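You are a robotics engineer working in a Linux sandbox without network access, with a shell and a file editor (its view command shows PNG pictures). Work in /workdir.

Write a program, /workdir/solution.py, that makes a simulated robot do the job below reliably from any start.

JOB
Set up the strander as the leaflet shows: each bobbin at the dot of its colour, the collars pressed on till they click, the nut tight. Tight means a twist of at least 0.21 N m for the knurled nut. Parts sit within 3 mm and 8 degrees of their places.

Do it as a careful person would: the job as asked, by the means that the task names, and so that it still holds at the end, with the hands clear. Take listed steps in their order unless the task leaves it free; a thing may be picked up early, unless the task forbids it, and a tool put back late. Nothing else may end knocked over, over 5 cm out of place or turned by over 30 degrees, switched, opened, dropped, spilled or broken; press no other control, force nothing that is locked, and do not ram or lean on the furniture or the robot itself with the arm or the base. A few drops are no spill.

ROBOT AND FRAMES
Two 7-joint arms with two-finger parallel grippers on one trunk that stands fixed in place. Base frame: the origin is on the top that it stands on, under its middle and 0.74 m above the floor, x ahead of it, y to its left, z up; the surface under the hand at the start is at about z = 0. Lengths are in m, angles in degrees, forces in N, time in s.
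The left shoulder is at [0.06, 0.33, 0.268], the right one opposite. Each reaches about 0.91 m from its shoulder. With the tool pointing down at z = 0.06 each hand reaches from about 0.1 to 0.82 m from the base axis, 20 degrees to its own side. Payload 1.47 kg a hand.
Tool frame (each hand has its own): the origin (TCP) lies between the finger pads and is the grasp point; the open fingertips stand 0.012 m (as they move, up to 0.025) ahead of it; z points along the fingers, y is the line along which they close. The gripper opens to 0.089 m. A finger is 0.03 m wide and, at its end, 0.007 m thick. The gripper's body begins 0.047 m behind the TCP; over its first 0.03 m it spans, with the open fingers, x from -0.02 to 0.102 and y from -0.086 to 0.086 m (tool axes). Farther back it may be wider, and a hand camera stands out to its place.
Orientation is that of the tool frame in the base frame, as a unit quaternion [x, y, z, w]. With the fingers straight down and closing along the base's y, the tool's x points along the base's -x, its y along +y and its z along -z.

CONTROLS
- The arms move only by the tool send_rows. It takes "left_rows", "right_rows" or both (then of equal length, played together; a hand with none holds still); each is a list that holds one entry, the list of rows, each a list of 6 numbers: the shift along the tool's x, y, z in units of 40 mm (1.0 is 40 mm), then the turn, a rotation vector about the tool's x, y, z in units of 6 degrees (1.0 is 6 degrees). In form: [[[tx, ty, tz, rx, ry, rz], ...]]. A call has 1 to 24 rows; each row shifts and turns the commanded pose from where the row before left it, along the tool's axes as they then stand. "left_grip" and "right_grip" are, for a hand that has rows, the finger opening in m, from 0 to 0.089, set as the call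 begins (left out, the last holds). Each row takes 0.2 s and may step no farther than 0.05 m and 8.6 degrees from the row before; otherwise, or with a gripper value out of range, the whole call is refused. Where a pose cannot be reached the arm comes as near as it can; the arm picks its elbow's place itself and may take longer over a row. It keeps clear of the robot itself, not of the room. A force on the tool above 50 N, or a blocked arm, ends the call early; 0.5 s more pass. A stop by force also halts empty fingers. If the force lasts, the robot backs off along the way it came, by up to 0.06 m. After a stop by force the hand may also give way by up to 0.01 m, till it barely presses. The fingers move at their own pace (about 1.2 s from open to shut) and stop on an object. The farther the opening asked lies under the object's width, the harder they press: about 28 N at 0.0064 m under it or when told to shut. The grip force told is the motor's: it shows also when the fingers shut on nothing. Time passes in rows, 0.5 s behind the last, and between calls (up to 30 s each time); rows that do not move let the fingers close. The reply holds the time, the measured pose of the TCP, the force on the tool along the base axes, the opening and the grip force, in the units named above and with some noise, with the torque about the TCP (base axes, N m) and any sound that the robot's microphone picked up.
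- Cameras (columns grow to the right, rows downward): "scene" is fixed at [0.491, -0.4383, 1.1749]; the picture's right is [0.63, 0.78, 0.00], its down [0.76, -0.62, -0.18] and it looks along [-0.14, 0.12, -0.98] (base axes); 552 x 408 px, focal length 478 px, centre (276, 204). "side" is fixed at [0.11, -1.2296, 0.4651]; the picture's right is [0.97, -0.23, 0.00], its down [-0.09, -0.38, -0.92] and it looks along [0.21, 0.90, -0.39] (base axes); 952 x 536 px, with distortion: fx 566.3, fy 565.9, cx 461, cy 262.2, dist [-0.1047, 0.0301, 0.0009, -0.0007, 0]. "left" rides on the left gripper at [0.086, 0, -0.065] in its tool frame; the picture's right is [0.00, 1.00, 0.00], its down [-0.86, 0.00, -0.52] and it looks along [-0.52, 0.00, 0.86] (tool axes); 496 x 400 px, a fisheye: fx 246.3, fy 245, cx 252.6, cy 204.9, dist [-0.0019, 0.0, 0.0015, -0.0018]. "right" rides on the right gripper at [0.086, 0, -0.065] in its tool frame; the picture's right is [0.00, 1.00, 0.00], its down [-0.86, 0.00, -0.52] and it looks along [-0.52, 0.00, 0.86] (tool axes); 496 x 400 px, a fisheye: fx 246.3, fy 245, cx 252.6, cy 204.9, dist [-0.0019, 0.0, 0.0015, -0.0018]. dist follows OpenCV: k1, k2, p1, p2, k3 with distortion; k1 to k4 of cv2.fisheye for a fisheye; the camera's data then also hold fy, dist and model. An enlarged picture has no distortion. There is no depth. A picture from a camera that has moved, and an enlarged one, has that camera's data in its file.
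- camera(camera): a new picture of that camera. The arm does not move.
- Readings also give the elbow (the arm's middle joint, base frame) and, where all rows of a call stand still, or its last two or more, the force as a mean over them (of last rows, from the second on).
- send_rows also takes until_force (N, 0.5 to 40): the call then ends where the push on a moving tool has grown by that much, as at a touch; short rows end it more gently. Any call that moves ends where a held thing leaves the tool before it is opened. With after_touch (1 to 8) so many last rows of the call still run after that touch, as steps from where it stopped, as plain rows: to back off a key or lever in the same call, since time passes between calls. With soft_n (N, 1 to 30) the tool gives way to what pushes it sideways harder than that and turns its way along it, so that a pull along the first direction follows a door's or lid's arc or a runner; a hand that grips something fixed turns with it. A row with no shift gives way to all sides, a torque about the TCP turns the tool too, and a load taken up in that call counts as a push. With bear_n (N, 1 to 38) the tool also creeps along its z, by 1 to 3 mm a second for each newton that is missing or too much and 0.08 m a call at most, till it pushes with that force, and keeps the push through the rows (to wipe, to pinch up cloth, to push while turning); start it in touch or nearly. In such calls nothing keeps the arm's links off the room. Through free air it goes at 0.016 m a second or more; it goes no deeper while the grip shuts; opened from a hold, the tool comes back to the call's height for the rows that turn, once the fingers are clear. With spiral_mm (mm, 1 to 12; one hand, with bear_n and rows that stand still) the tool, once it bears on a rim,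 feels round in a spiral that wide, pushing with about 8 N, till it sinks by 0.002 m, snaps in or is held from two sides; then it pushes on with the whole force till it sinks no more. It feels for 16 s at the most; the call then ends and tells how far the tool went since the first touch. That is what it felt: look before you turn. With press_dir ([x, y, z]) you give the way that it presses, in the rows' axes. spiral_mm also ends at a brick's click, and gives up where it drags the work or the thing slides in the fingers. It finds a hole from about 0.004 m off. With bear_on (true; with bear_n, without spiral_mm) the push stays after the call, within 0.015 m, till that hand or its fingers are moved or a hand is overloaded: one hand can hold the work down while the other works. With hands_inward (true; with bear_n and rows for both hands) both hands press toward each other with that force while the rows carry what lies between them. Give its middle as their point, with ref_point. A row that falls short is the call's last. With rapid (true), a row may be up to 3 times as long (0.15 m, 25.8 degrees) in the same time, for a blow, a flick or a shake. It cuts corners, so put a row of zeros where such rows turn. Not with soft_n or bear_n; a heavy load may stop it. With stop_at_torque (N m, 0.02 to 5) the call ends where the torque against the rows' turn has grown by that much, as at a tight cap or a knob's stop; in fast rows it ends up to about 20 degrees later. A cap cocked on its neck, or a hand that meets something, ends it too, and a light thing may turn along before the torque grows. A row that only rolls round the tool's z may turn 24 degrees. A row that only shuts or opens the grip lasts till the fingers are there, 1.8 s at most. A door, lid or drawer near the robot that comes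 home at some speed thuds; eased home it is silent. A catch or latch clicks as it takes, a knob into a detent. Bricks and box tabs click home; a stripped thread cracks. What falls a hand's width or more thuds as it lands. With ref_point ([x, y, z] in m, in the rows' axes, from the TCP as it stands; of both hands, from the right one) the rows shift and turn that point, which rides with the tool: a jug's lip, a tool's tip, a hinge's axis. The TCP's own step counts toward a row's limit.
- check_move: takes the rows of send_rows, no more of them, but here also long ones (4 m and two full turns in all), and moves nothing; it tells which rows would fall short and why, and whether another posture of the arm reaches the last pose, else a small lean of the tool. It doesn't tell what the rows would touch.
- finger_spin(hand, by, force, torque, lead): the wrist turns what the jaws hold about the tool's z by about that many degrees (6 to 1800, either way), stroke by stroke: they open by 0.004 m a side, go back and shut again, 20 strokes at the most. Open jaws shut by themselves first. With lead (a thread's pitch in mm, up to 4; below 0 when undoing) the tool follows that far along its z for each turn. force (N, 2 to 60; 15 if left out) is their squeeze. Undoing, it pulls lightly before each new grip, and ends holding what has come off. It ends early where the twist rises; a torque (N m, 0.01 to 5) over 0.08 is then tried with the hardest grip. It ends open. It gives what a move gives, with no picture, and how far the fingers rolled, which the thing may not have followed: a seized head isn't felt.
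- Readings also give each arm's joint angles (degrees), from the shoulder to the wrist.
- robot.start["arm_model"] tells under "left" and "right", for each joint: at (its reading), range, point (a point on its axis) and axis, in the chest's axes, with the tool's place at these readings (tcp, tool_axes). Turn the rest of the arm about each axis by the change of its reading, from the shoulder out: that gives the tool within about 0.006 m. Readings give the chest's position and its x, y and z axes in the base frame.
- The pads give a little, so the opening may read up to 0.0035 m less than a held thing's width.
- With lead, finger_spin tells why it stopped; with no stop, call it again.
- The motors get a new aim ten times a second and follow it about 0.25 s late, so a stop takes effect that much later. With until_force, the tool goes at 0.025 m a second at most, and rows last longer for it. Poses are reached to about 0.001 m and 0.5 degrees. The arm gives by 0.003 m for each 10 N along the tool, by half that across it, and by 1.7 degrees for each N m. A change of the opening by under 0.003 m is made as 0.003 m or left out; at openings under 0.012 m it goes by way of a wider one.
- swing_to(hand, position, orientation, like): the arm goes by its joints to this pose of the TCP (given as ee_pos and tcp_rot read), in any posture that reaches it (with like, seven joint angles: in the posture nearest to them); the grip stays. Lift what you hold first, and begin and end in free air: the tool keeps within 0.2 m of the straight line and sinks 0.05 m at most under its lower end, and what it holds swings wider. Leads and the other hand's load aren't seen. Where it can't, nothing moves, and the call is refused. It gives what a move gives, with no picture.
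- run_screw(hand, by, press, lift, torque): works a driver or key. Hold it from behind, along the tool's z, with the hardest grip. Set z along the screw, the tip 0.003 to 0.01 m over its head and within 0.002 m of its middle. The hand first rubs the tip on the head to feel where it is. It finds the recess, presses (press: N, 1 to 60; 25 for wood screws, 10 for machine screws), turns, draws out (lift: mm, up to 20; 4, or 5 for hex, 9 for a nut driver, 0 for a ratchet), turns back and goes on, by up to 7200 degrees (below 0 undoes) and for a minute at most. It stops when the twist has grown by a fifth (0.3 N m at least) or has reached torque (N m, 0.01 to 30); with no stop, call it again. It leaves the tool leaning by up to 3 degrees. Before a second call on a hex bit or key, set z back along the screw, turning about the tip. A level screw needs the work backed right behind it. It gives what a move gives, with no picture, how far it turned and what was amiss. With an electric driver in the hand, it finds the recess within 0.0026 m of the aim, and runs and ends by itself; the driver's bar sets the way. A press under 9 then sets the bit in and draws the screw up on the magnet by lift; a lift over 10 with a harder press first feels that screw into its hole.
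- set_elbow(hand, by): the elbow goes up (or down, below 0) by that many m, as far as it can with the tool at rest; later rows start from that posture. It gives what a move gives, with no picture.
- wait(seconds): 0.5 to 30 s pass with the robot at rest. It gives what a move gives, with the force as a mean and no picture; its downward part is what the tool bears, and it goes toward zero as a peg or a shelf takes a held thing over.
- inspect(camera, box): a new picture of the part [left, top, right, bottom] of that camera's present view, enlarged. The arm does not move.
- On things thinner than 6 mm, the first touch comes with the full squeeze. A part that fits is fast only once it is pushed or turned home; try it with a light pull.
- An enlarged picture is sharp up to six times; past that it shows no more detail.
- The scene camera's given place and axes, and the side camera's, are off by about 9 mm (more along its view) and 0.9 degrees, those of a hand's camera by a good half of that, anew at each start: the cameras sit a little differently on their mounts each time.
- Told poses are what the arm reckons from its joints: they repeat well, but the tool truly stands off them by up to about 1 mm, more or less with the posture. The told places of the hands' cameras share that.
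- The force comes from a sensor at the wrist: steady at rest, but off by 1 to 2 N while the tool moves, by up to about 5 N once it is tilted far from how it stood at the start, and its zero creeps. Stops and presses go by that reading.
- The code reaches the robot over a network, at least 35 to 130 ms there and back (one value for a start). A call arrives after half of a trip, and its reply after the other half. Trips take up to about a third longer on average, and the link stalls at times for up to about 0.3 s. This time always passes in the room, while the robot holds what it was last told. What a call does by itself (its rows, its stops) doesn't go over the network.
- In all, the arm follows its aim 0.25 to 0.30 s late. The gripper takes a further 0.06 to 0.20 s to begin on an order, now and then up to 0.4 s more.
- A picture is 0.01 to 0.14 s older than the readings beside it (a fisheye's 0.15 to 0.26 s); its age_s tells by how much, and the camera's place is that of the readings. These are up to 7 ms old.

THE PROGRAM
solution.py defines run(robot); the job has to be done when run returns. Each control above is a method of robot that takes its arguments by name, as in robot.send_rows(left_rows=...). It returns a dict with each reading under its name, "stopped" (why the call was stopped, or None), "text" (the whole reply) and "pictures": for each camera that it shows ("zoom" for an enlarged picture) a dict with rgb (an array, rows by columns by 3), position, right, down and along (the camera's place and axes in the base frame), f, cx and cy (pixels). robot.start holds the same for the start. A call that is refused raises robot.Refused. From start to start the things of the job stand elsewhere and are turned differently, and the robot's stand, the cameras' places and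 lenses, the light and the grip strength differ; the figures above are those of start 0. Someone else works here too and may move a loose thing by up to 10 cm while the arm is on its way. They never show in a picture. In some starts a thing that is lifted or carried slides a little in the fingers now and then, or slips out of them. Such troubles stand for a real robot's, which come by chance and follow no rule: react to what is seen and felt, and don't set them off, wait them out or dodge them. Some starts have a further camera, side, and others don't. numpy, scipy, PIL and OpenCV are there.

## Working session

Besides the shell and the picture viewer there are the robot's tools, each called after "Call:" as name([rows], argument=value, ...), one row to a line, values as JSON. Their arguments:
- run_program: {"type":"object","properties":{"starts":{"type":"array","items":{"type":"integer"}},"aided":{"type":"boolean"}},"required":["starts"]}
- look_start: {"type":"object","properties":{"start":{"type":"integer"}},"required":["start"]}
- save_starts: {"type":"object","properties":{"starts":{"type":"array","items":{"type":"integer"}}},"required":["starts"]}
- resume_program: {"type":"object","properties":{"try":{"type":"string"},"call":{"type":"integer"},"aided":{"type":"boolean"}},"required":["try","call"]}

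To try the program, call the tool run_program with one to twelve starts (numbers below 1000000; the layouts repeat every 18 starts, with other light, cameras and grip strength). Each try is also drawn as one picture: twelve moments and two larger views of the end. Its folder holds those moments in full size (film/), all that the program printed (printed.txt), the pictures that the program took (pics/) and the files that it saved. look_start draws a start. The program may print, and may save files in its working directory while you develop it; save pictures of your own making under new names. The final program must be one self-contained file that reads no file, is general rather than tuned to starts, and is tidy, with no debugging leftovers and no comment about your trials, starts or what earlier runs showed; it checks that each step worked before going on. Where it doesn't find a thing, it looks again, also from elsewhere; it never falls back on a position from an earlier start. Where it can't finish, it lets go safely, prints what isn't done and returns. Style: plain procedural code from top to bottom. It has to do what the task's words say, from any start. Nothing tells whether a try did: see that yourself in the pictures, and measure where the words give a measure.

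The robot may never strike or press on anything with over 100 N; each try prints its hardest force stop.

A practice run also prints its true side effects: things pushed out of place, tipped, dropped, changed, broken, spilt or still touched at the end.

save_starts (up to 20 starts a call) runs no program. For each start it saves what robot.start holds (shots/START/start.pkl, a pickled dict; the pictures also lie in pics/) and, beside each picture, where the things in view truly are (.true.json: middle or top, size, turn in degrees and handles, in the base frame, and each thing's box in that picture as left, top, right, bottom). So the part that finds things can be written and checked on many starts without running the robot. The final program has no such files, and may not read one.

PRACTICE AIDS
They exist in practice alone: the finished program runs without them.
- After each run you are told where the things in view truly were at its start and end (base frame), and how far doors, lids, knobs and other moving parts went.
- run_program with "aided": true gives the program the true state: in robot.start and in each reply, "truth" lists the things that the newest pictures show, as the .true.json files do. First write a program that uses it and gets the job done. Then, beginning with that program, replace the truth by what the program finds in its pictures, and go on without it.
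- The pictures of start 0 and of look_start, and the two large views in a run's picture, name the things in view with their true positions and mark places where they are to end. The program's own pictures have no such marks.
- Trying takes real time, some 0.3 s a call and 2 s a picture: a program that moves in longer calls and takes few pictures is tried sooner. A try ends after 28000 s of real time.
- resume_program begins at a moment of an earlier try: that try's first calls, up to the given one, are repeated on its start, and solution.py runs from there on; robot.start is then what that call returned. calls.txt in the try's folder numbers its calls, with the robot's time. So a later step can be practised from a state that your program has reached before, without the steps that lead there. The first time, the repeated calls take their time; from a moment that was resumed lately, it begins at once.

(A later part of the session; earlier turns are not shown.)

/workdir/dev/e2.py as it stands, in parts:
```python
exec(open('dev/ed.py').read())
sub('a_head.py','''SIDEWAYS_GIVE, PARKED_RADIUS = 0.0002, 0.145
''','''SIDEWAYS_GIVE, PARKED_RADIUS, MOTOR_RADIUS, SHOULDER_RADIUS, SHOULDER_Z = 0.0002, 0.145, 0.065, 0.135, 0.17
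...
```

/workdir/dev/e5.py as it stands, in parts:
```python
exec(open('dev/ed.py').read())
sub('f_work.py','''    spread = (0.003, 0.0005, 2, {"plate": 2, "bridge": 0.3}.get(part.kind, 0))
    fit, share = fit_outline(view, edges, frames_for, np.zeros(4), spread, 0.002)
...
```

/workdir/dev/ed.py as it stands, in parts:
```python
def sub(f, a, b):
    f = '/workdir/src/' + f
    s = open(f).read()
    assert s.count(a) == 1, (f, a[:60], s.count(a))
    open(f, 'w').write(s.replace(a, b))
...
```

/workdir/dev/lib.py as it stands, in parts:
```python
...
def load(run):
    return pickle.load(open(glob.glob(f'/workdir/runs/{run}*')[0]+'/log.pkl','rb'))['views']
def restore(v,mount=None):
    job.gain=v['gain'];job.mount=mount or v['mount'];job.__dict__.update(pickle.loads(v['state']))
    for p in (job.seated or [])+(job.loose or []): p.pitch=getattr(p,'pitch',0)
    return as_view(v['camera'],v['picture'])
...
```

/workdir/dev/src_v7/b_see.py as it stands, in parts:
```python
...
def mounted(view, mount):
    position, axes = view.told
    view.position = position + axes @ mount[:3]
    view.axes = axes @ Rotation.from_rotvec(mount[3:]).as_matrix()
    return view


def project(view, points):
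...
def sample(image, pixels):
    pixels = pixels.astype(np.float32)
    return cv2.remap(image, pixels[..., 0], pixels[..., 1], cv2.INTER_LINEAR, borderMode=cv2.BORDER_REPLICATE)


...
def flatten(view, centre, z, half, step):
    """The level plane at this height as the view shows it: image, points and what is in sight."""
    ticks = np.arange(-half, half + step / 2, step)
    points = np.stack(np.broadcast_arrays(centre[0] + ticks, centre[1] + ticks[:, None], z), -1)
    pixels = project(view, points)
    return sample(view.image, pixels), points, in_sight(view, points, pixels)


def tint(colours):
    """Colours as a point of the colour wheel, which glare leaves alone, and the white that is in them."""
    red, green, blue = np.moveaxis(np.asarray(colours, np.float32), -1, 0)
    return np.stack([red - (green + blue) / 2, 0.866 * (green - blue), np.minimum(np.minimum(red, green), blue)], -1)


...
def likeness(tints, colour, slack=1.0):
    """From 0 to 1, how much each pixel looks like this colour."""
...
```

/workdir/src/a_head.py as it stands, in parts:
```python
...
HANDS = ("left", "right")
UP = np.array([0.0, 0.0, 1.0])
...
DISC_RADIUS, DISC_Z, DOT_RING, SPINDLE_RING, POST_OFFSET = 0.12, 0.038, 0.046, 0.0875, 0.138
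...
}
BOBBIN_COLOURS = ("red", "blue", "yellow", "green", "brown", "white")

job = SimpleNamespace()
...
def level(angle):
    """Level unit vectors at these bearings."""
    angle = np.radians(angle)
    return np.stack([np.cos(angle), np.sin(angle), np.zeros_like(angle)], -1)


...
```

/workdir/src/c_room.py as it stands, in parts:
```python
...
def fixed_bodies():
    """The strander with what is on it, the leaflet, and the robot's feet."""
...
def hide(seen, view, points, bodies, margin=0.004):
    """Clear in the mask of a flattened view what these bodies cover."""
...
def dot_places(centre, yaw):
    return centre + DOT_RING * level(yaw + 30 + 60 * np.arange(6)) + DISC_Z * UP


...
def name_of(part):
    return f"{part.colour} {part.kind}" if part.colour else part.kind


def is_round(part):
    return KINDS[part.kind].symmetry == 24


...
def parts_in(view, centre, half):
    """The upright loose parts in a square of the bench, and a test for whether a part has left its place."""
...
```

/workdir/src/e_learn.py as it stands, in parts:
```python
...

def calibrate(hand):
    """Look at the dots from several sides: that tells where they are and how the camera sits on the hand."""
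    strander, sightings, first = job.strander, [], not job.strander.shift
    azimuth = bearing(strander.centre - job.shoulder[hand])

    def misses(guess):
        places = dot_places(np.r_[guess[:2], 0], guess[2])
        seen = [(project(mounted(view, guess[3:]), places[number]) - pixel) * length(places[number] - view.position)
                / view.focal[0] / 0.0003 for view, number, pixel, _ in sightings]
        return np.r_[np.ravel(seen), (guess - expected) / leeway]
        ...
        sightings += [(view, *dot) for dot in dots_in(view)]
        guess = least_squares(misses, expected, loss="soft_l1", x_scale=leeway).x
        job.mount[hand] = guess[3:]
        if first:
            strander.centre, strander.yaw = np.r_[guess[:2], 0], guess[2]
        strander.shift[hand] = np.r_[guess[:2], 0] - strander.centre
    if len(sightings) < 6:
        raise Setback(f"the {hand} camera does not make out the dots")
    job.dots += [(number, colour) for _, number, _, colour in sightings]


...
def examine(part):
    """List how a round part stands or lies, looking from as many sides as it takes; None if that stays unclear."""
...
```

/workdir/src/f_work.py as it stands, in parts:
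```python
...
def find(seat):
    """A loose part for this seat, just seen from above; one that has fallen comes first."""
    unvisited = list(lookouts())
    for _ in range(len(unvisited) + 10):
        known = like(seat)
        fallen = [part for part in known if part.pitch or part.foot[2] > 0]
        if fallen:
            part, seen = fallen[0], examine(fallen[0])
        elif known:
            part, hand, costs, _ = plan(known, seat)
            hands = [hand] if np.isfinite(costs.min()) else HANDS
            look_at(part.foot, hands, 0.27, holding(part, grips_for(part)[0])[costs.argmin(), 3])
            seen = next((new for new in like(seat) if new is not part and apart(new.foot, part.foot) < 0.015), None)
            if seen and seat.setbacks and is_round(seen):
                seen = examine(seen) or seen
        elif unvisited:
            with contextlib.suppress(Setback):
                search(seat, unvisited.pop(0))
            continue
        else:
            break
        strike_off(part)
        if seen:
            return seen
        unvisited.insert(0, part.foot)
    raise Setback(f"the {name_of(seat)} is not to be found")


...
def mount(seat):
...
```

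```bash
cd /workdir; cat dev/lib.py dev/hooks.py dev/t27.py dev/ed.py dev/res.sh dev/seg.sh; ls runs | tail -15
```

```text
import pickle,json,glob,sys,time,os,copy
exec(''.join(open(f).read()+'\n' for f in sorted(glob.glob('/workdir/src/*.py'))))
np.set_printoptions(precision=4, suppress=True, linewidth=200)
job.shoulder={'left':np.array([.06,.33,.268]),'right':np.array([.06,-.33,.268])}
def load(run):
    return pickle.load(open(glob.glob(f'/workdir/runs/{run}*')[0]+'/log.pkl','rb'))['views']
def restore(v,mount=None):
    job.gain=v['gain'];job.mount=mount or v['mount'];job.__dict__.update(pickle.loads(v['state']))
    for p in (job.seated or [])+(job.loose or []): p.pitch=getattr(p,'pitch',0)
    return as_view(v['camera'],v['picture'])
def save(name,ims,cols,scale=1):
    ims=[cv2.resize(np.uint8(np.clip(i,0,255)),None,fx=scale,fy=scale,interpolation=cv2.INTER_AREA if scale<1 else cv2.INTER_CUBIC) for i in ims]
    h=max(i.shape[0] for i in ims);w=max(i.shape[1] for i in ims)
    ims=[np.pad(i,((0,h-i.shape[0]),(0,w-i.shape[1]),(0,0))) for i in ims]
    while len(ims)%cols: ims.append(0*ims[0])
    cv2.imwrite('/workdir/pics/'+name,np.vstack([np.hstack(ims[k:k+cols]) for k in range(0,len(ims),cols)])[...,::-1])


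# ================================================================ practice hooks (never in the final file)
import pickle as _pk, time as _tm, traceback as _tb
_L = {'views': [], 'truth': {}}
_t0 = _tm.time()
def _say(*a):
    with open('trace.txt', 'a') as f: print('%6.1f' % job.readings.get('time_s', 0), *a, file=f)
np.set_printoptions(precision=4, suppress=True, linewidth=200)
_call = call
def call(control, **k):
    r = _call(control, **k)
    if 'pictures' in r and r['pictures']:
        cam = k.get('camera')
        _L['views'].append(dict(camera=cam, picture=list(r['pictures'].values())[0], truth=r.get('truth'), mount=dict(job.mount), gain=job.gain,
            tool=tool(cam) if cam in HANDS else None, jaws=jaws(cam) if cam in HANDS else None, by=[f.name for f in _tb.extract_stack()[-6:-1]],
            state=_pk.dumps({n: getattr(job, n, None) for n in ('strander', 'leaflet', 'wall_yaw', 'seated', 'loose')})))
        _say('  picture', len(_L['views']) - 1, control, cam)
    elif control != 'wait':
        h = k.get('hand') or ('left' if 'left_rows' in k else 'right')
        extra = [l[:150] for l in r['text'].split('\n') if l and not l.startswith(('left_', 'right_', 'chest', 'time_s', 'right joints', 'left joints', 'truth', 'hardest', 'stops so'))]
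        _say('  ', control[:5], h[0], len(k[h + '_rows'][0]) if h + '_rows' in k else '', {a: (np.round(b, 3).tolist()) for a, b in k.items() if 'rows' not in a and a != 'hand'} or '', stance_of(tool(h)), 'F', r[h + '_ft_force'], 'w', jaws(h),
             'J', np.round(r[h + '_joint angles']).astype(int).tolist(), extra or '')
    return r
_in_reach = in_reach
def in_reach(hand, stances):
    ok = _in_reach(hand, stances)
    if not ok:
        marks = np.unique(np.linspace(0, len(stances) - 2, 20).astype(int))
        rows = rows_along(job.aim[hand], [*stances[marks], stances[-1]], 1.0, 180)
        t = job.robot.check_move(**{f"{hand}_rows": [rows]})["text"]
        _say('NOT IN REACH', hand, stances[-1], len(rows), t[t.find('(row'):][:90].replace('\n', ' '))
    return ok
def _trace(name, show=lambda a, r: ''):
    f = globals().get(name)
    if f is None: return
    def g(*a, **k):
        try:
            r = f(*a, **k)
        except Setback as e:
            _say('SETBACK in', name, e); raise
        _say(name, show(a, r))
        return r
    globals()[name] = g
_trace('calibrate', lambda a, r: (a[0], job.strander.centre, job.strander.yaw, job.strander.shift[a[0]], job.mount[a[0]][:3] * 1000, np.degrees(job.mount[a[0]][3:]), len(job.dots)))
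_trace('dots_in', lambda a, r: [d[0] for d in r])
_trace('fit_pose', lambda a, r: '%.2f' % r[0]) if 0 else 0
_trace('park', lambda a, r: a[0])
_trace('look_at', lambda a, r: (a[0], len(job.loose)))
_trace('plan', lambda a, r: (name_of(r[0]), r[0].foot, r[1], 'cost %.1f' % r[2].min(), grips_for(r[0])[0][r[2].argmin()][3:], 'to', r[3].foot))
_trace('measure', lambda a, r: (name_of(a[1]), None if r is None else ((r[:3] - a[1].foot) * 1000).round(1), None if r is None else round(r[3], 1), _L.get('fit', [0, 0])[1]))
def _true_held():
    h = job.held; p, ax = tool(h.hand); own = ax @ tool_axes(h.grip[3], h.grip[4]).T
    mid = p - own @ h.grip[:3] + own[:, 2] * KINDS[h.part.kind].height / 2
    T = [t for t in (_L['views'][-1]['truth'] or []) if h.part.kind in t['name'] and length(t['centre'] - mid) < 0.03]
    return [('true-believed (tool)', (((t['centre'] - mid) @ ax) * 1000).round(1), t['tilt']) for t in T]
_trace('check_grip', lambda a, r: (name_of(job.held.part), (_L['fit'][0] * ([1000] * (len(_L['fit'][0]) - 2) + [1, 1])).round(1), _L['fit'][1], _true_held()))
_trace('press_home')
_trace('tighten')
_trace('slide_out')
import os as _os
_mount, _n = mount, [0]
def mount(seat):
    _n[0] += 1
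    _pk.dump({k: v for k, v in vars(job).items() if k not in ('robot', 'overviews', 'readings', 'mishaps')} | {'t': job.readings['time_s']}, open('state%02d.pkl' % _n[0], 'wb'))
    _say('---- state', _n[0], name_of(seat))
    return _mount(seat)
_prepare = prepare
def prepare():
    if job.readings['time_s'] < 1:
        return _prepare()
    vars(job).update(_pk.load(open('/workdir/dev/resume.pkl', 'rb')))

_trace('lower', lambda a, r: '%.1f mm' % (r * 1000))
_trace('mount', lambda a, r: '==== DONE ' + name_of(a[0]))
_trace('take', lambda a, r: (name_of(a[1]), job.held.grip))
_trace('recover')
def _truth_of(part):
    return [(t['name'][:12], np.round(t['centre'], 3).tolist(), t['tilt']) for t in (_L['views'][-1]['truth'] or []) if part.kind in t['name'] and apart(t['centre'], part.foot) < 0.03]
_trace('plan_righting', lambda a, r: (name_of(r[0]), r[0].foot, r[0].pitch, round(r[0].yaw), r[1], 'cost %.1f' % r[2].min(), grips_for(r[0])[0][r[2].argmin()][3:], 'to', r[3] and (r[3].foot, r[3].pitch, r[3].yaw)))
_trace('pose_in', lambda a, r: (name_of(a[1]), 'sure %.2f' % r[0], r[1].foot, r[1].pitch, round(r[1].yaw), 'TRUE', _truth_of(a[1])))
_trace('strays_in', lambda a, r: (name_of(a[2]), [s.foot.round(3).tolist() for s in r]))
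_trace('is_seated', lambda a, r: (name_of(a[1]), r))
_trace('set_down', lambda a, r: (name_of(a[0]), a[0].pitch))
_trace('find', lambda a, r: (name_of(r), r.foot, r.pitch))
_fit_pose = fit_pose
def fit_pose(*a):
    r = _fit_pose(*a); _L['fit'] = (None, round(float(r[0]), 2)); return r
_fit = fit_outline
def fit_outline(view, edges, frames_for, start, spread, pull=0.0):
    r = _fit(view, edges, frames_for, start, spread, pull)
    _L['fit'] = (r[0], round(r[1], 2))
    if _L['views'] and view.fisheye is None:
        _L['views'][-1]['overlay'] = project(view, placed(edges[:, 0], frames_for(r[0][None])))[0]
        _L['views'][-1]['held'] = _pk.dumps(job.held)
    return r
_run = run
def run(robot):
    if robot.start['time_s'] > 1:
        robot.start.update(_pk.load(open('/workdir/shots/0/start.pkl', 'rb')) | {k: v for k, v in robot.start.items()})
    try:
        _run(robot)
    except Exception:
        print(_tb.format_exc()[-1500:])
    finally:
        _pk.dump(_L, open('log.pkl', 'wb'))
        print('real %.0f s, robot %.0f s' % (_tm.time() - _t0, job.readings.get('time_s', 0)))
# parts_in on logged overviews with truth: misses and false finds of all kinds
exec(open('/workdir/dev/lib.py').read())
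from multiprocessing import Pool
def work(run):
    V=load(run);out=[];crops=[];tot=0;P=[];rng=np.random.default_rng(0)
    for i,v in enumerate(V):
        if 'take_picture' not in v['by'] or not v['truth'] or v['camera'] not in HANDS or 'look_at' not in v['by']: continue
        view=restore(v)
        found,gone=parts_in(view,view.position+0.2*view.axes[:,2],0.33)
        env=dict(zip(gone.__code__.co_freevars,[c.cell_contents for c in gone.__closure__]))
        def stat(p):
            tints,points,seen=env['layers'][0.05 if p.kind=='bobbin' else 0.018];r=KINDS[p.kind].radius;under=apart(points,p.foot)<r
            if np.count_nonzero(under&(seen if p.kind=='bobbin' else env['free']))*0.0015**2<2.9*r*r: return None
            return np.ptp(np.log(lightness(tints[under])+10))
        T=[(t,t['name'].split()[-1]) for t in v['truth'] if t['name'].split()[-1] in KINDS]
        for t,kind in T:
            if t['tilt'] or t['foot_top_z'][0]>0.002: continue
            p=new_part(kind,np.array(t['centre'])*(1,1,0),t['yaw'])
            e=new_part(kind,p.foot+0.08*level(rng.random()*360))
            if min(apart(u['centre'],e.foot) for u,_ in T)>0.06 and stat(e) is not None: P.append((kind,False,stat(e)))
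            if stat(p) is None: continue
            tot+=1;s=stat(new_part(kind,p.foot+0.005*level(rng.random()*360)))
            if s is not None: P.append((kind,True,s))
            if not any(f.kind==kind and apart(f.foot,p.foot)<0.02 for f in found):
                out.append(f"{i}:MISS {t['name'][:9]}");crops.append(flatten(view,p.foot,KINDS[kind].height,.05,.001)[0])
        for f in found:
            if not any(kind==f.kind and apart(t['centre'],f.foot)<0.02 and t['name'].startswith(f.colour or '') for t,kind in T):
                out.append(f"{i}:FALSE {name_of(f)}");c=flatten(view,f.foot,KINDS[f.kind].height,.05,.001)[0];c[:4]=(255,0,255);crops.append(c)
    return run,tot,out,crops,P
runs=[d.split('/')[-1] for d in sorted(glob.glob('/workdir/runs/02[3-9]*')+glob.glob('/workdir/runs/03[2-9]*')+glob.glob('/workdir/runs/04*')) if os.path.exists(d+'/log.pkl') and '024_start4' not in d]
with Pool(2) as p: R=p.map(work,runs,1)
print(sum(r[1] for r in R))
for r in R:
    if r[2]: print(r[:3])
P=sum([r[4] for r in R],[])
for k in KINDS:
    for b in (True,False):
        a=[s for kk,bb,s in P if kk==k and bb==b]
        if a: print(k,b,len(a),np.percentile(a,[0,5,25,50,75,90,100]).round(2))
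save('m.png',sum([r[3] for r in R],[])[:120],12)
def sub(f, a, b):
    f = '/workdir/src/' + f
    s = open(f).read()
    assert s.count(a) == 1, (f, a[:60], s.count(a))
    open(f, 'w').write(s.replace(a, b))
def redef(f, name, new):
    """replace a whole top-level function"""
    import re
    f = '/workdir/src/' + f
    s = open(f).read()
    m = re.search(r'^def %s\(.*?(?=\n\n\n|\n*\Z)' % name, s, re.S | re.M)
    assert m, name
    s = s[:m.start()] + new.strip('\n') + s[m.end():]
    open(f, 'w').write(s.replace('\n\n\n\n\n\n', '\n\n\n'))
#!/bin/bash
# res.sh RUN N : prepare resume from state N; prints try and call
d=$(ls -d /workdir/runs/$1*); cp $d/state$(printf %02d $2).pkl /workdir/dev/resume.pkl
python3 - $d <<'PY'
import pickle,sys
t=pickle.load(open('/workdir/dev/resume.pkl','rb'))['t']
L=[l.split() for l in open(sys.argv[1]+'/calls.txt') if l[0].isdigit()]
c=[l for l in L if abs(float(l[1])-t)<0.051 and l[3]!='check_move']
print(sys.argv[1].split('/')[-1],t,c)
PY
#!/bin/bash
# seg.sh run t0 t1 [width]
awk -v a=$2 -v b=$3 '$1>=a && $1<=b' $(ls -d /workdir/runs/$1*|head -1)/trace.txt | grep -vE "NOT IN|park" | sed -E "s/  +/ /g; s/np.float64//g; s/array//g; s/\[ /[/g; s/ \]/]/g; s/, /,/g; s/the force on the tool changed by as much.*/TOUCH/; s/stopped in row/row/; s/; the commanded pose.*//; s/,'press_dir': \[[^]]*\]//; s/true-believed \(tool\)//" | { [ -z "$J" ] && sed -E "s/ J \[[^]]*\]//" || cat; } | cut -c1-${4:-190}
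042_start227
043_start112
044_start112
045_start115
045_start219
045_start301
045_start302
045_start303
045_start304
045_start305
045_start306
045_start307
045_start308
045_start310
045_start311
```

```bash
cd /workdir; cat > dev/t40.py <<'E'
# colours of disc, white dot and wood under the wood gain, per run and hand
exec(open('/workdir/dev/lib.py').read())
from multiprocessing import Pool
def work(run):
    V=load(run);out=[]
    for hand in HANDS:
        D=[];W=[];B=[];G=None
        for i,v in enumerate(V):
            if v['camera']!=hand: continue
            if 'calibrate' in v['by'] and 'close_up' in v['by']:
                view=restore(v,V[-1]['mount']); G=job.gain[hand]
                job.strander=pickle.loads(V[-1]['state'])['strander']
                c=job.strander.centre
                pts=c+DISC_Z*UP+np.concatenate([r*level(job.strander.yaw+60*np.arange(6)) for r in (0.035,0.045,0.055,0.065)])
                D.append(np.median(sample(view.image,project(view,pts)[None])[0],0))
                cols=sample(view.image,project(view,dot_places(c,job.strander.yaw))[None])[0]
                W.append(cols[cols.min(1).argmax()])
            if 'look_at' in v['by'] and 'take_picture' in v['by']:
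                view=restore(v)
                im,pts,seen=flatten(view,view.position+0.2*view.axes[:,2],0,0.25,0.005)
                hide(seen,view,pts,fixed_bodies(),0.02)
                w=seen&(likeness(tint(im),'wood',2.5)>0.3)
                if w.sum()>200: B.append(np.median(im[w],0))
        if D: out.append((run,hand,G,np.median(D,0),np.median(W,0),np.median(B,0) if B else np.zeros(3)))
    return out
runs=[d.split('/')[-1] for d in sorted(glob.glob('/workdir/runs/02[3-9]*')+glob.glob('/workdir/runs/03[2-9]*')+glob.glob('/workdir/runs/04*')) if os.path.exists(d+'/log.pkl')]
with Pool(2) as p: R=sum(p.map(work,runs,1),[])
pickle.dump(R,open('/workdir/dev/t40.pkl','wb'))
for r in R:
    lr=lambda c:np.round(100*np.log(np.array([c[0]/c[1],c[2]/c[1]]))).astype(int) if c[1] else ''
    print(r[0][4:],r[1][0],r[2].round(2),'disc',r[3].round().astype(int),lr(r[3]),'white',r[4].round().astype(int),lr(r[4]),'wood',r[5].round().astype(int),lr(r[5]))
E
OMP_NUM_THREADS=1 python3 dev/t40.py 2>&1 | sed 's/  */ /g' | awk '!s[$1 $2]++'
```

```text
start1 l [1.29 1.24 1.13] disc [168 163 148] [ 3 -9] white [239 224 194] [ 7 -14] wood [175 133 86] [ 27 -44]
start1 r [1.32 1.33 1.28] disc [162 157 145] [ 3 -8] white [235 220 196] [ 7 -12] wood [163 126 83] [ 26 -42]
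start10 l [1.34 1.27 1.24] disc [142 137 128] [ 4 -7] white [211 196 176] [ 7 -10] wood [151 114 74] [ 28 -44]
start10 r [1.25 1.2 1.17] disc [147 143 131] [ 3 -8] white [217 205 182] [ 5 -12] wood [164 126 81] [ 27 -44]
start11 l [1.41 1.41 1.45] disc [176 169 154] [ 4 -9] white [269 250 223] [ 7 -12] wood [195 148 97] [ 28 -42]
start11 r [1.16 1.14 1.15] disc [129 124 118] [ 3 -6] white [194 183 167] [ 6 -9] wood [140 110 71] [ 24 -43]
start13 l [1.24 1.21 1.08] disc [161 155 141] [ 4 -10] white [233 216 187] [ 8 -14] wood [180 136 87] [ 28 -45]
start13 r [1.34 1.21 1.08] disc [143 140 131] [ 2 -7] white [209 196 174] [ 6 -12] wood [152 118 79] [ 26 -40]
start14 l [1.29 1.24 1.13] disc [168 163 148] [ 3 -9] white [239 224 194] [ 7 -14] wood [175 133 86] [ 27 -44]
start14 r [1.32 1.33 1.28] disc [162 157 145] [ 3 -8] white [235 220 196] [ 7 -12] wood [163 126 83] [ 26 -42]
start16 l [1.51 1.41 1.24] disc [150 145 134] [ 4 -8] white [215 200 175] [ 8 -13] wood [164 124 81] [ 28 -42]
start16 r [1.43 1.41 1.33] disc [177 171 159] [ 4 -7] white [258 239 213] [ 8 -12] wood [172 130 83] [ 28 -45]
start17 l [1.36 1.25 1.13] disc [159 154 140] [ 3 -9] white [233 217 190] [ 7 -13] wood [167 125 80] [ 28 -45]
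start17 r [1.39 1.3 1.18] disc [160 157 145] [ 2 -8] white [246 230 202] [ 7 -13] wood [171 130 84] [ 27 -43]
start3 l [1.57 1.47 1.39] disc [171 165 152] [ 4 -8] white [244 228 201] [ 7 -13] wood [183 139 90] [ 28 -43]
start3 r [1.42 1.44 1.37] disc [150 146 135] [ 3 -7] white [222 208 185] [ 6 -12] wood [162 123 79] [ 27 -44]
start4 l [1.17 1.12 1.03] disc [167 160 148] [ 4 -8] white [235 220 192] [ 7 -14] wood [180 138 90] [ 26 -43]
start4 r [1.16 1.07 0.97] disc [157 152 141] [ 3 -8] white [221 207 182] [ 6 -13] wood [170 130 82] [ 27 -45]
start6 l [1.48 1.47 1.36] disc [185 180 164] [ 3 -9] white [254 240 211] [ 5 -13] wood [194 148 96] [ 27 -43]
start6 r [1.3 1.28 1.24] disc [176 170 158] [ 3 -8] white [251 235 208] [ 6 -12] wood [189 144 94] [ 27 -42]
start8 l [1.59 1.58 1.52] disc [182 177 164] [ 3 -7] white [263 247 221] [ 6 -11] wood [179 137 88] [ 27 -44]
start8 r [1.68 1.63 1.56] disc [187 182 171] [ 3 -6] white [273 257 231] [ 6 -11] wood [186 143 92] [ 27 -44]
start9 l [1.45 1.39 1.32] disc [152 146 134] [ 4 -8] white [222 208 183] [ 7 -13] wood [163 124 80] [ 27 -45]
start9 r [1.31 1.28 1.24] disc [155 150 139] [ 3 -8] white [228 212 188] [ 7 -12] wood [157 118 76] [ 28 -45]
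start20 l [1.24 1.22 1.12] disc [160 153 143] [ 4 -7] white [225 214 187] [ 5 -14] wood [0 0 0] 
start20 r [1.21 1.21 1.14] disc [153 148 137] [ 3 -8] white [227 214 188] [ 6 -13] wood [154 115 72] [ 29 -47]
start24 l [1.22 1.2 1.16] disc [160 155 141] [ 4 -9] white [221 206 181] [ 7 -13] wood [169 128 81] [ 27 -46]
start24 r [1.12 1.1 1.06] disc [160 154 143] [ 3 -8] white [224 210 185] [ 6 -12] wood [168 136 95] [ 21 -36]
start27 l [1.35 1.3 1.23] disc [181 174 160] [ 4 -9] white [254 239 210] [ 6 -13] wood [179 136 90] [ 27 -41]
start27 r [1.53 1.5 1.43] disc [189 184 171] [ 3 -7] white [258 243 218] [ 6 -11] wood [0 0 0] 
start28 l [1.08 1.07 1.05] disc [160 155 143] [ 3 -8] white [221 208 184] [ 6 -12] wood [163 125 82] [ 27 -42]
start28 r [1.03 1.04 1.04] disc [168 163 150] [ 3 -8] white [250 234 208] [ 7 -12] wood [179 137 88] [ 27 -44]
start29 l [1.34 1.32 1.22] disc [169 162 147] [ 4 -10] white [245 229 199] [ 7 -14] wood [176 134 88] [ 27 -42]
start29 r [1.34 1.31 1.28] disc [152 148 141] [ 2 -5] white [224 212 192] [ 6 -10] wood [164 129 85] [ 24 -42]
start34 l [1.45 1.4 1.31] disc [175 169 156] [ 4 -8] white [241 226 201] [ 7 -12] wood [170 130 85] [ 27 -43]
start34 r [1.43 1.37 1.3 ] disc [178 172 161] [ 3 -7] white [251 235 210] [ 6 -11] wood [0 0 0] 
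start123 l [1.42 1.42 1.27] disc [157 152 136] [ 4 -11] white [239 224 193] [ 7 -15] wood [168 126 77] [ 29 -49]
start123 r [1.28 1.25 1.12] disc [147 140 122] [ 5 -14] white [219 204 172] [ 7 -17] wood [167 124 76] [ 29 -50]
start112 l [1.4 1.11 0.95] disc [159 153 139] [ 4 -10] white [206 191 166] [ 8 -14] wood [162 124 80] [ 27 -43]
start112 r [1.23 1.21 1.15] disc [154 149 136] [ 3 -9] white [227 212 186] [ 7 -13] wood [172 130 83] [ 28 -44]
start115 l [1.38 1.28 1.17] disc [169 162 147] [ 4 -9] white [244 226 199] [ 8 -13] wood [170 130 83] [ 27 -45]
start115 r [1.35 1.27 1.18] disc [157 152 139] [ 3 -9] white [231 217 192] [ 6 -12] wood [172 131 85] [ 27 -44]
start217 l [1.3 1.22 1.1 ] disc [158 152 138] [ 3 -10] white [235 219 192] [ 7 -13] wood [175 132 84] [ 28 -45]
start217 r [1.1 1.1 1.05] disc [146 141 131] [ 4 -7] white [210 195 173] [ 7 -12] wood [154 117 76] [ 28 -43]
start219 l [1.63 1.54 1.34] disc [172 166 152] [ 3 -9] white [250 234 203] [ 7 -14] wood [175 132 86] [ 28 -43]
start219 r [1.47 1.38 1.2 ] disc [162 156 143] [ 4 -9] white [235 220 190] [ 7 -15] wood [165 125 79] [ 28 -46]
start222 l [1.34 1.24 1.1 ] disc [182 175 158] [ 4 -10] white [256 238 210] [ 7 -13] wood [188 144 94] [ 27 -43]
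start222 r [1.32 1.2 1.06] disc [161 156 143] [ 3 -8] white [234 217 191] [ 7 -13] wood [173 132 86] [ 27 -43]
start224 l [1.77 1.71 1.7 ] disc [177 169 159] [ 4 -7] white [242 226 202] [ 7 -11] wood [171 128 81] [ 29 -46]
start224 r [1.44 1.41 1.39] disc [170 164 152] [ 4 -8] white [240 226 202] [ 6 -11] wood [161 121 77] [ 28 -46]
start225 l [1.57 1.47 1.35] disc [171 165 152] [ 3 -8] white [239 220 195] [ 8 -12] wood [176 134 87] [ 27 -43]
start225 r [1.32 1.26 1.11] disc [178 173 158] [ 3 -9] white [254 237 206] [ 7 -14] wood [168 128 82] [ 27 -45]
start226 l [1.19 1.15 1.06] disc [162 154 140] [ 5 -10] white [226 211 183] [ 7 -14] wood [157 119 76] [ 28 -45]
start226 r [1.3 1.23 1.12] disc [151 146 134] [ 4 -8] white [225 211 184] [ 6 -13] wood [158 120 77] [ 27 -45]
start227 l [1.58 1.56 1.52] disc [161 155 144] [ 4 -8] white [255 238 211] [ 7 -12] wood [181 138 90] [ 27 -43]
start227 r [1.29 1.25 1.16] disc [139 135 123] [ 3 -9] white [208 194 172] [ 7 -12] wood [151 114 73] [ 28 -45]
start229 l [1.42 1.46 1.42] disc [163 156 146] [ 4 -6] white [248 232 207] [ 7 -11] wood [186 141 91] [ 27 -44]
start229 r [1.29 1.27 1.22] disc [136 132 122] [ 3 -8] white [200 187 165] [ 7 -12] wood [154 116 75] [ 28 -45]
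start230 l [1.22 1.15 1.11] disc [163 157 145] [ 4 -8] white [229 214 188] [ 7 -13] wood [167 128 83] [ 27 -43]
start230 r [1.17 1.06 0.97] disc [176 169 154] [ 4 -10] white [251 232 203] [ 8 -13] wood [181 139 88] [ 27 -46]
start301 l [1.25 1.21 1.1 ] disc [157 151 138] [ 4 -9] white [236 220 192] [ 7 -14] wood [170 129 81] [ 27 -46]
start301 r [1.19 1.12 1.01] disc [148 142 131] [ 4 -8] white [225 209 183] [ 7 -14] wood [159 121 79] [ 27 -43]
start302 l [1.42 1.4 1.33] disc [182 177 163] [ 3 -8] white [256 238 212] [ 7 -11] wood [181 138 88] [ 27 -45]
start302 r [1.32 1.24 1.11] disc [164 158 143] [ 4 -10] white [240 224 195] [ 7 -14] wood [179 136 88] [ 27 -43]
start303 l [1.08 1.04 0.93] disc [147 142 128] [ 4 -10] white [214 199 171] [ 7 -15] wood [178 139 91] [ 25 -42]
start303 r [1.24 1.13 0.93] disc [148 139 118] [ 6 -16] white [215 195 160] [ 10 -20] wood [160 118 69] [ 30 -54]
start304 l [1.53 1.59 1.62] disc [171 167 157] [ 2 -6] white [251 237 216] [ 6 -9] wood [187 143 95] [ 27 -40]
start304 r [1.36 1.36 1.33] disc [151 146 135] [ 3 -8] white [218 205 181] [ 6 -12] wood [175 134 86] [ 27 -44]
start305 l [1.3 1.27 1.25] disc [150 145 133] [ 3 -8] white [223 209 185] [ 6 -12] wood [162 124 80] [ 27 -44]
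start305 r [1.2 1.19 1.16] disc [161 157 145] [ 2 -8] white [235 222 197] [ 6 -12] wood [173 132 86] [ 27 -43]
start306 l [1.66 1.4 1.16] disc [154 147 134] [ 4 -9] white [241 224 195] [ 8 -14] wood [184 139 89] [ 28 -45]
start306 r [1.62 1.51 1.3 ] disc [173 168 153] [ 3 -9] white [259 240 210] [ 8 -13] wood [186 142 91] [ 27 -45]
start307 l [1.39 1.35 1.23] disc [163 157 145] [ 4 -8] white [255 237 208] [ 8 -13] wood [192 145 93] [ 28 -44]
start307 r [1.11 1.08 0.98] disc [133 129 118] [ 3 -9] white [195 184 162] [ 6 -13] wood [141 108 71] [ 27 -42]
start308 l [1.16 1.07 0.94] disc [156 151 136] [ 4 -10] white [230 214 185] [ 7 -14] wood [162 123 77] [ 28 -46]
start308 r [1.03 0.99 0.88] disc [155 148 136] [ 5 -9] white [227 210 183] [ 7 -14] wood [163 124 80] [ 27 -44]
start310 l [1.37 1.35 1.34] disc [164 160 148] [ 3 -8] white [236 221 197] [ 7 -12] wood [174 134 89] [ 26 -41]
start310 r [1.32 1.29 1.25] disc [157 152 139] [ 3 -9] white [235 218 194] [ 7 -12] wood [162 123 79] [ 27 -44]
start311 l [1.11 1.11 1.08] disc [176 169 157] [ 4 -8] white [246 230 203] [ 7 -13] wood [184 141 92] [ 27 -43]
start311 r [1.03 1. 0.95] disc [168 161 148] [ 4 -8] white [243 226 199] [ 7 -13] wood [167 128 83] [ 26 -44]
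```

```bash
cd /workdir; cp -r src dev/src_v8; cat > /tmp/e1.py <<'E'
exec(open('/workdir/dev/ed.py').read())
sub('a_head.py', '''BOBBIN_COLOURS = (''', '''DISC_CLOSE_UP = (160, 155, 143)
BOBBIN_COLOURS = (''')
sub('e_learn.py', '''    job.dots += [(number, colour) for _, number, _, colour in sightings]
''', '''    correction = rebalance(hand, [view for view, *_ in sightings])
    job.dots += [(number, colour * correction) for _, number, _, colour in sightings]
''')
sub('e_learn.py', '''def calibrate(hand):
''', '''def rebalance(hand, views):
    """Correct a hand camera's gain by the grey between the dots in these views; tell by how much."""
    between = dot_places(job.strander.centre, job.strander.yaw + 30)[None]
    greys = [sample(view.image, project(mounted(view, job.mount[hand]), between)) for view in views]
    correction = np.float32(DISC_CLOSE_UP / np.median(greys, (0, 1, 2)))
    job.gain[hand] = job.gain[hand] * correction
    for view in job.overviews:
        if view.camera == hand:
            view.image *= correction
    return correction


def calibrate(hand):
''')
sub('f_work.py', '''            if seen and seat.setbacks and is_round(seen):
                seen = examine(seen) or seen
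''', '''            in_doubt = seat.setbacks if seen else any(listed is part for listed in job.loose)
            if in_doubt and is_round(part):
                seen = examine(seen or part) or seen
''')
E
python3 /tmp/e1.py
sed -e "s/^        view=restore(v)$/        view=restore(v)\n        if MODE and (run,v['camera']) in COR: c=COR[run,v['camera']];view.image*=np.float32(c\/c[1]**(MODE==1))/" -e "s/^from multiprocessing import Pool/from multiprocessing import Pool\nMODE=int(sys.argv[1]);COR={(r[0],r[1]):np.array(DISC_CLOSE_UP)\/r[3] for r in pickle.load(open('\/workdir\/dev\/t40.pkl','rb'))}/" -e "s/^for k in KINDS:/for k in []:/" -e "s/^    if r\[2\]: print(r\[:3\])/    pass\nimport collections;print(collections.Counter(o.split(':')[1] for r in R for o in r[2]))/" dev/t27.py > dev/t41.py
for m in 0 1 2; do OMP_NUM_THREADS=1 python3 dev/t41.py $m; done
```

```text
1030
Counter({'FALSE die': 9, 'MISS knurled n': 7, 'MISS brown cor': 7, 'MISS yellow co': 6, 'MISS blue core': 6, 'MISS green cor': 3, 'MISS white cor': 2, 'FALSE brown bobbin': 2, 'FALSE collar': 2, 'FALSE nut': 1})
1030
Counter({'FALSE die': 10, 'MISS knurled n': 7, 'MISS brown cor': 7, 'MISS yellow co': 6, 'MISS blue core': 6, 'MISS green cor': 3, 'FALSE brown bobbin': 2, 'FALSE collar': 2, 'FALSE nut': 1, 'MISS white cor': 1})
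1030
Counter({'FALSE die': 11, 'MISS knurled n': 7, 'MISS brown cor': 7, 'MISS yellow co': 5, 'MISS blue core': 5, 'MISS green cor': 3, 'FALSE collar': 2, 'FALSE nut': 1, 'FALSE brown bobbin': 1})
```

```bash
cd /workdir; cat > /tmp/t.py <<'E'
exec(open('/workdir/dev/lib.py').read())
COR={(r[0],r[1]):np.array(DISC_CLOSE_UP)/r[3] for r in pickle.load(open('/workdir/dev/t40.pkl','rb'))}
V=load('045_start303');n=0
for i,v in enumerate(V):
    if 'take_picture' in v['by'] and 'look_at' in v['by'] and v['camera']=='right':
        r=[]
        for c in (1,COR['045_start303','right']):
            view=restore(v);view.image*=np.float32(c)
            r.append([name_of(p) for p in parts_in(view,view.position+0.2*view.axes[:,2],0.33)[0]])
        print(i,len(r[0]),len(r[1]),set(r[1])-set(r[0]),set(r[0])-set(r[1]));n+=1
        if n>14: break
E
OMP_NUM_THREADS=1 python3 /tmp/t.py; for r in 302 304 311; do echo == $r; grep -n "SETBACK" runs/045_start$r/trace.txt | head -4; done
```

```text
16 2 3 {'white bobbin'} set()
24 3 3 {'white bobbin'} {'brown bobbin'}
25 2 2 set() set()
31 1 2 {'white bobbin'} set()
41 0 1 {'white bobbin'} set()
42 0 1 {'white bobbin'} set()
44 0 1 {'white bobbin'} set()
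45 0 1 {'white bobbin'} set()
47 0 1 {'white bobbin'} set()
48 0 1 {'white bobbin'} set()
50 0 1 {'white bobbin'} set()
51 0 1 {'white bobbin'} set()
53 0 1 {'white bobbin'} set()
54 0 1 {'white bobbin'} set()
56 0 1 {'white bobbin'} set()
== 302
374: 453.4 SETBACK in take the fingers missed the collar
375: 453.4 SETBACK in mount the fingers missed the collar
== 304
718: 849.8 SETBACK in check_grip the plate sits askew in the fingers
719: 849.8 SETBACK in take the plate sits askew in the fingers
720: 849.8 SETBACK in mount the plate sits askew in the fingers
== 311
211: 270.2 SETBACK in mount the blue bobbin does not go on
```

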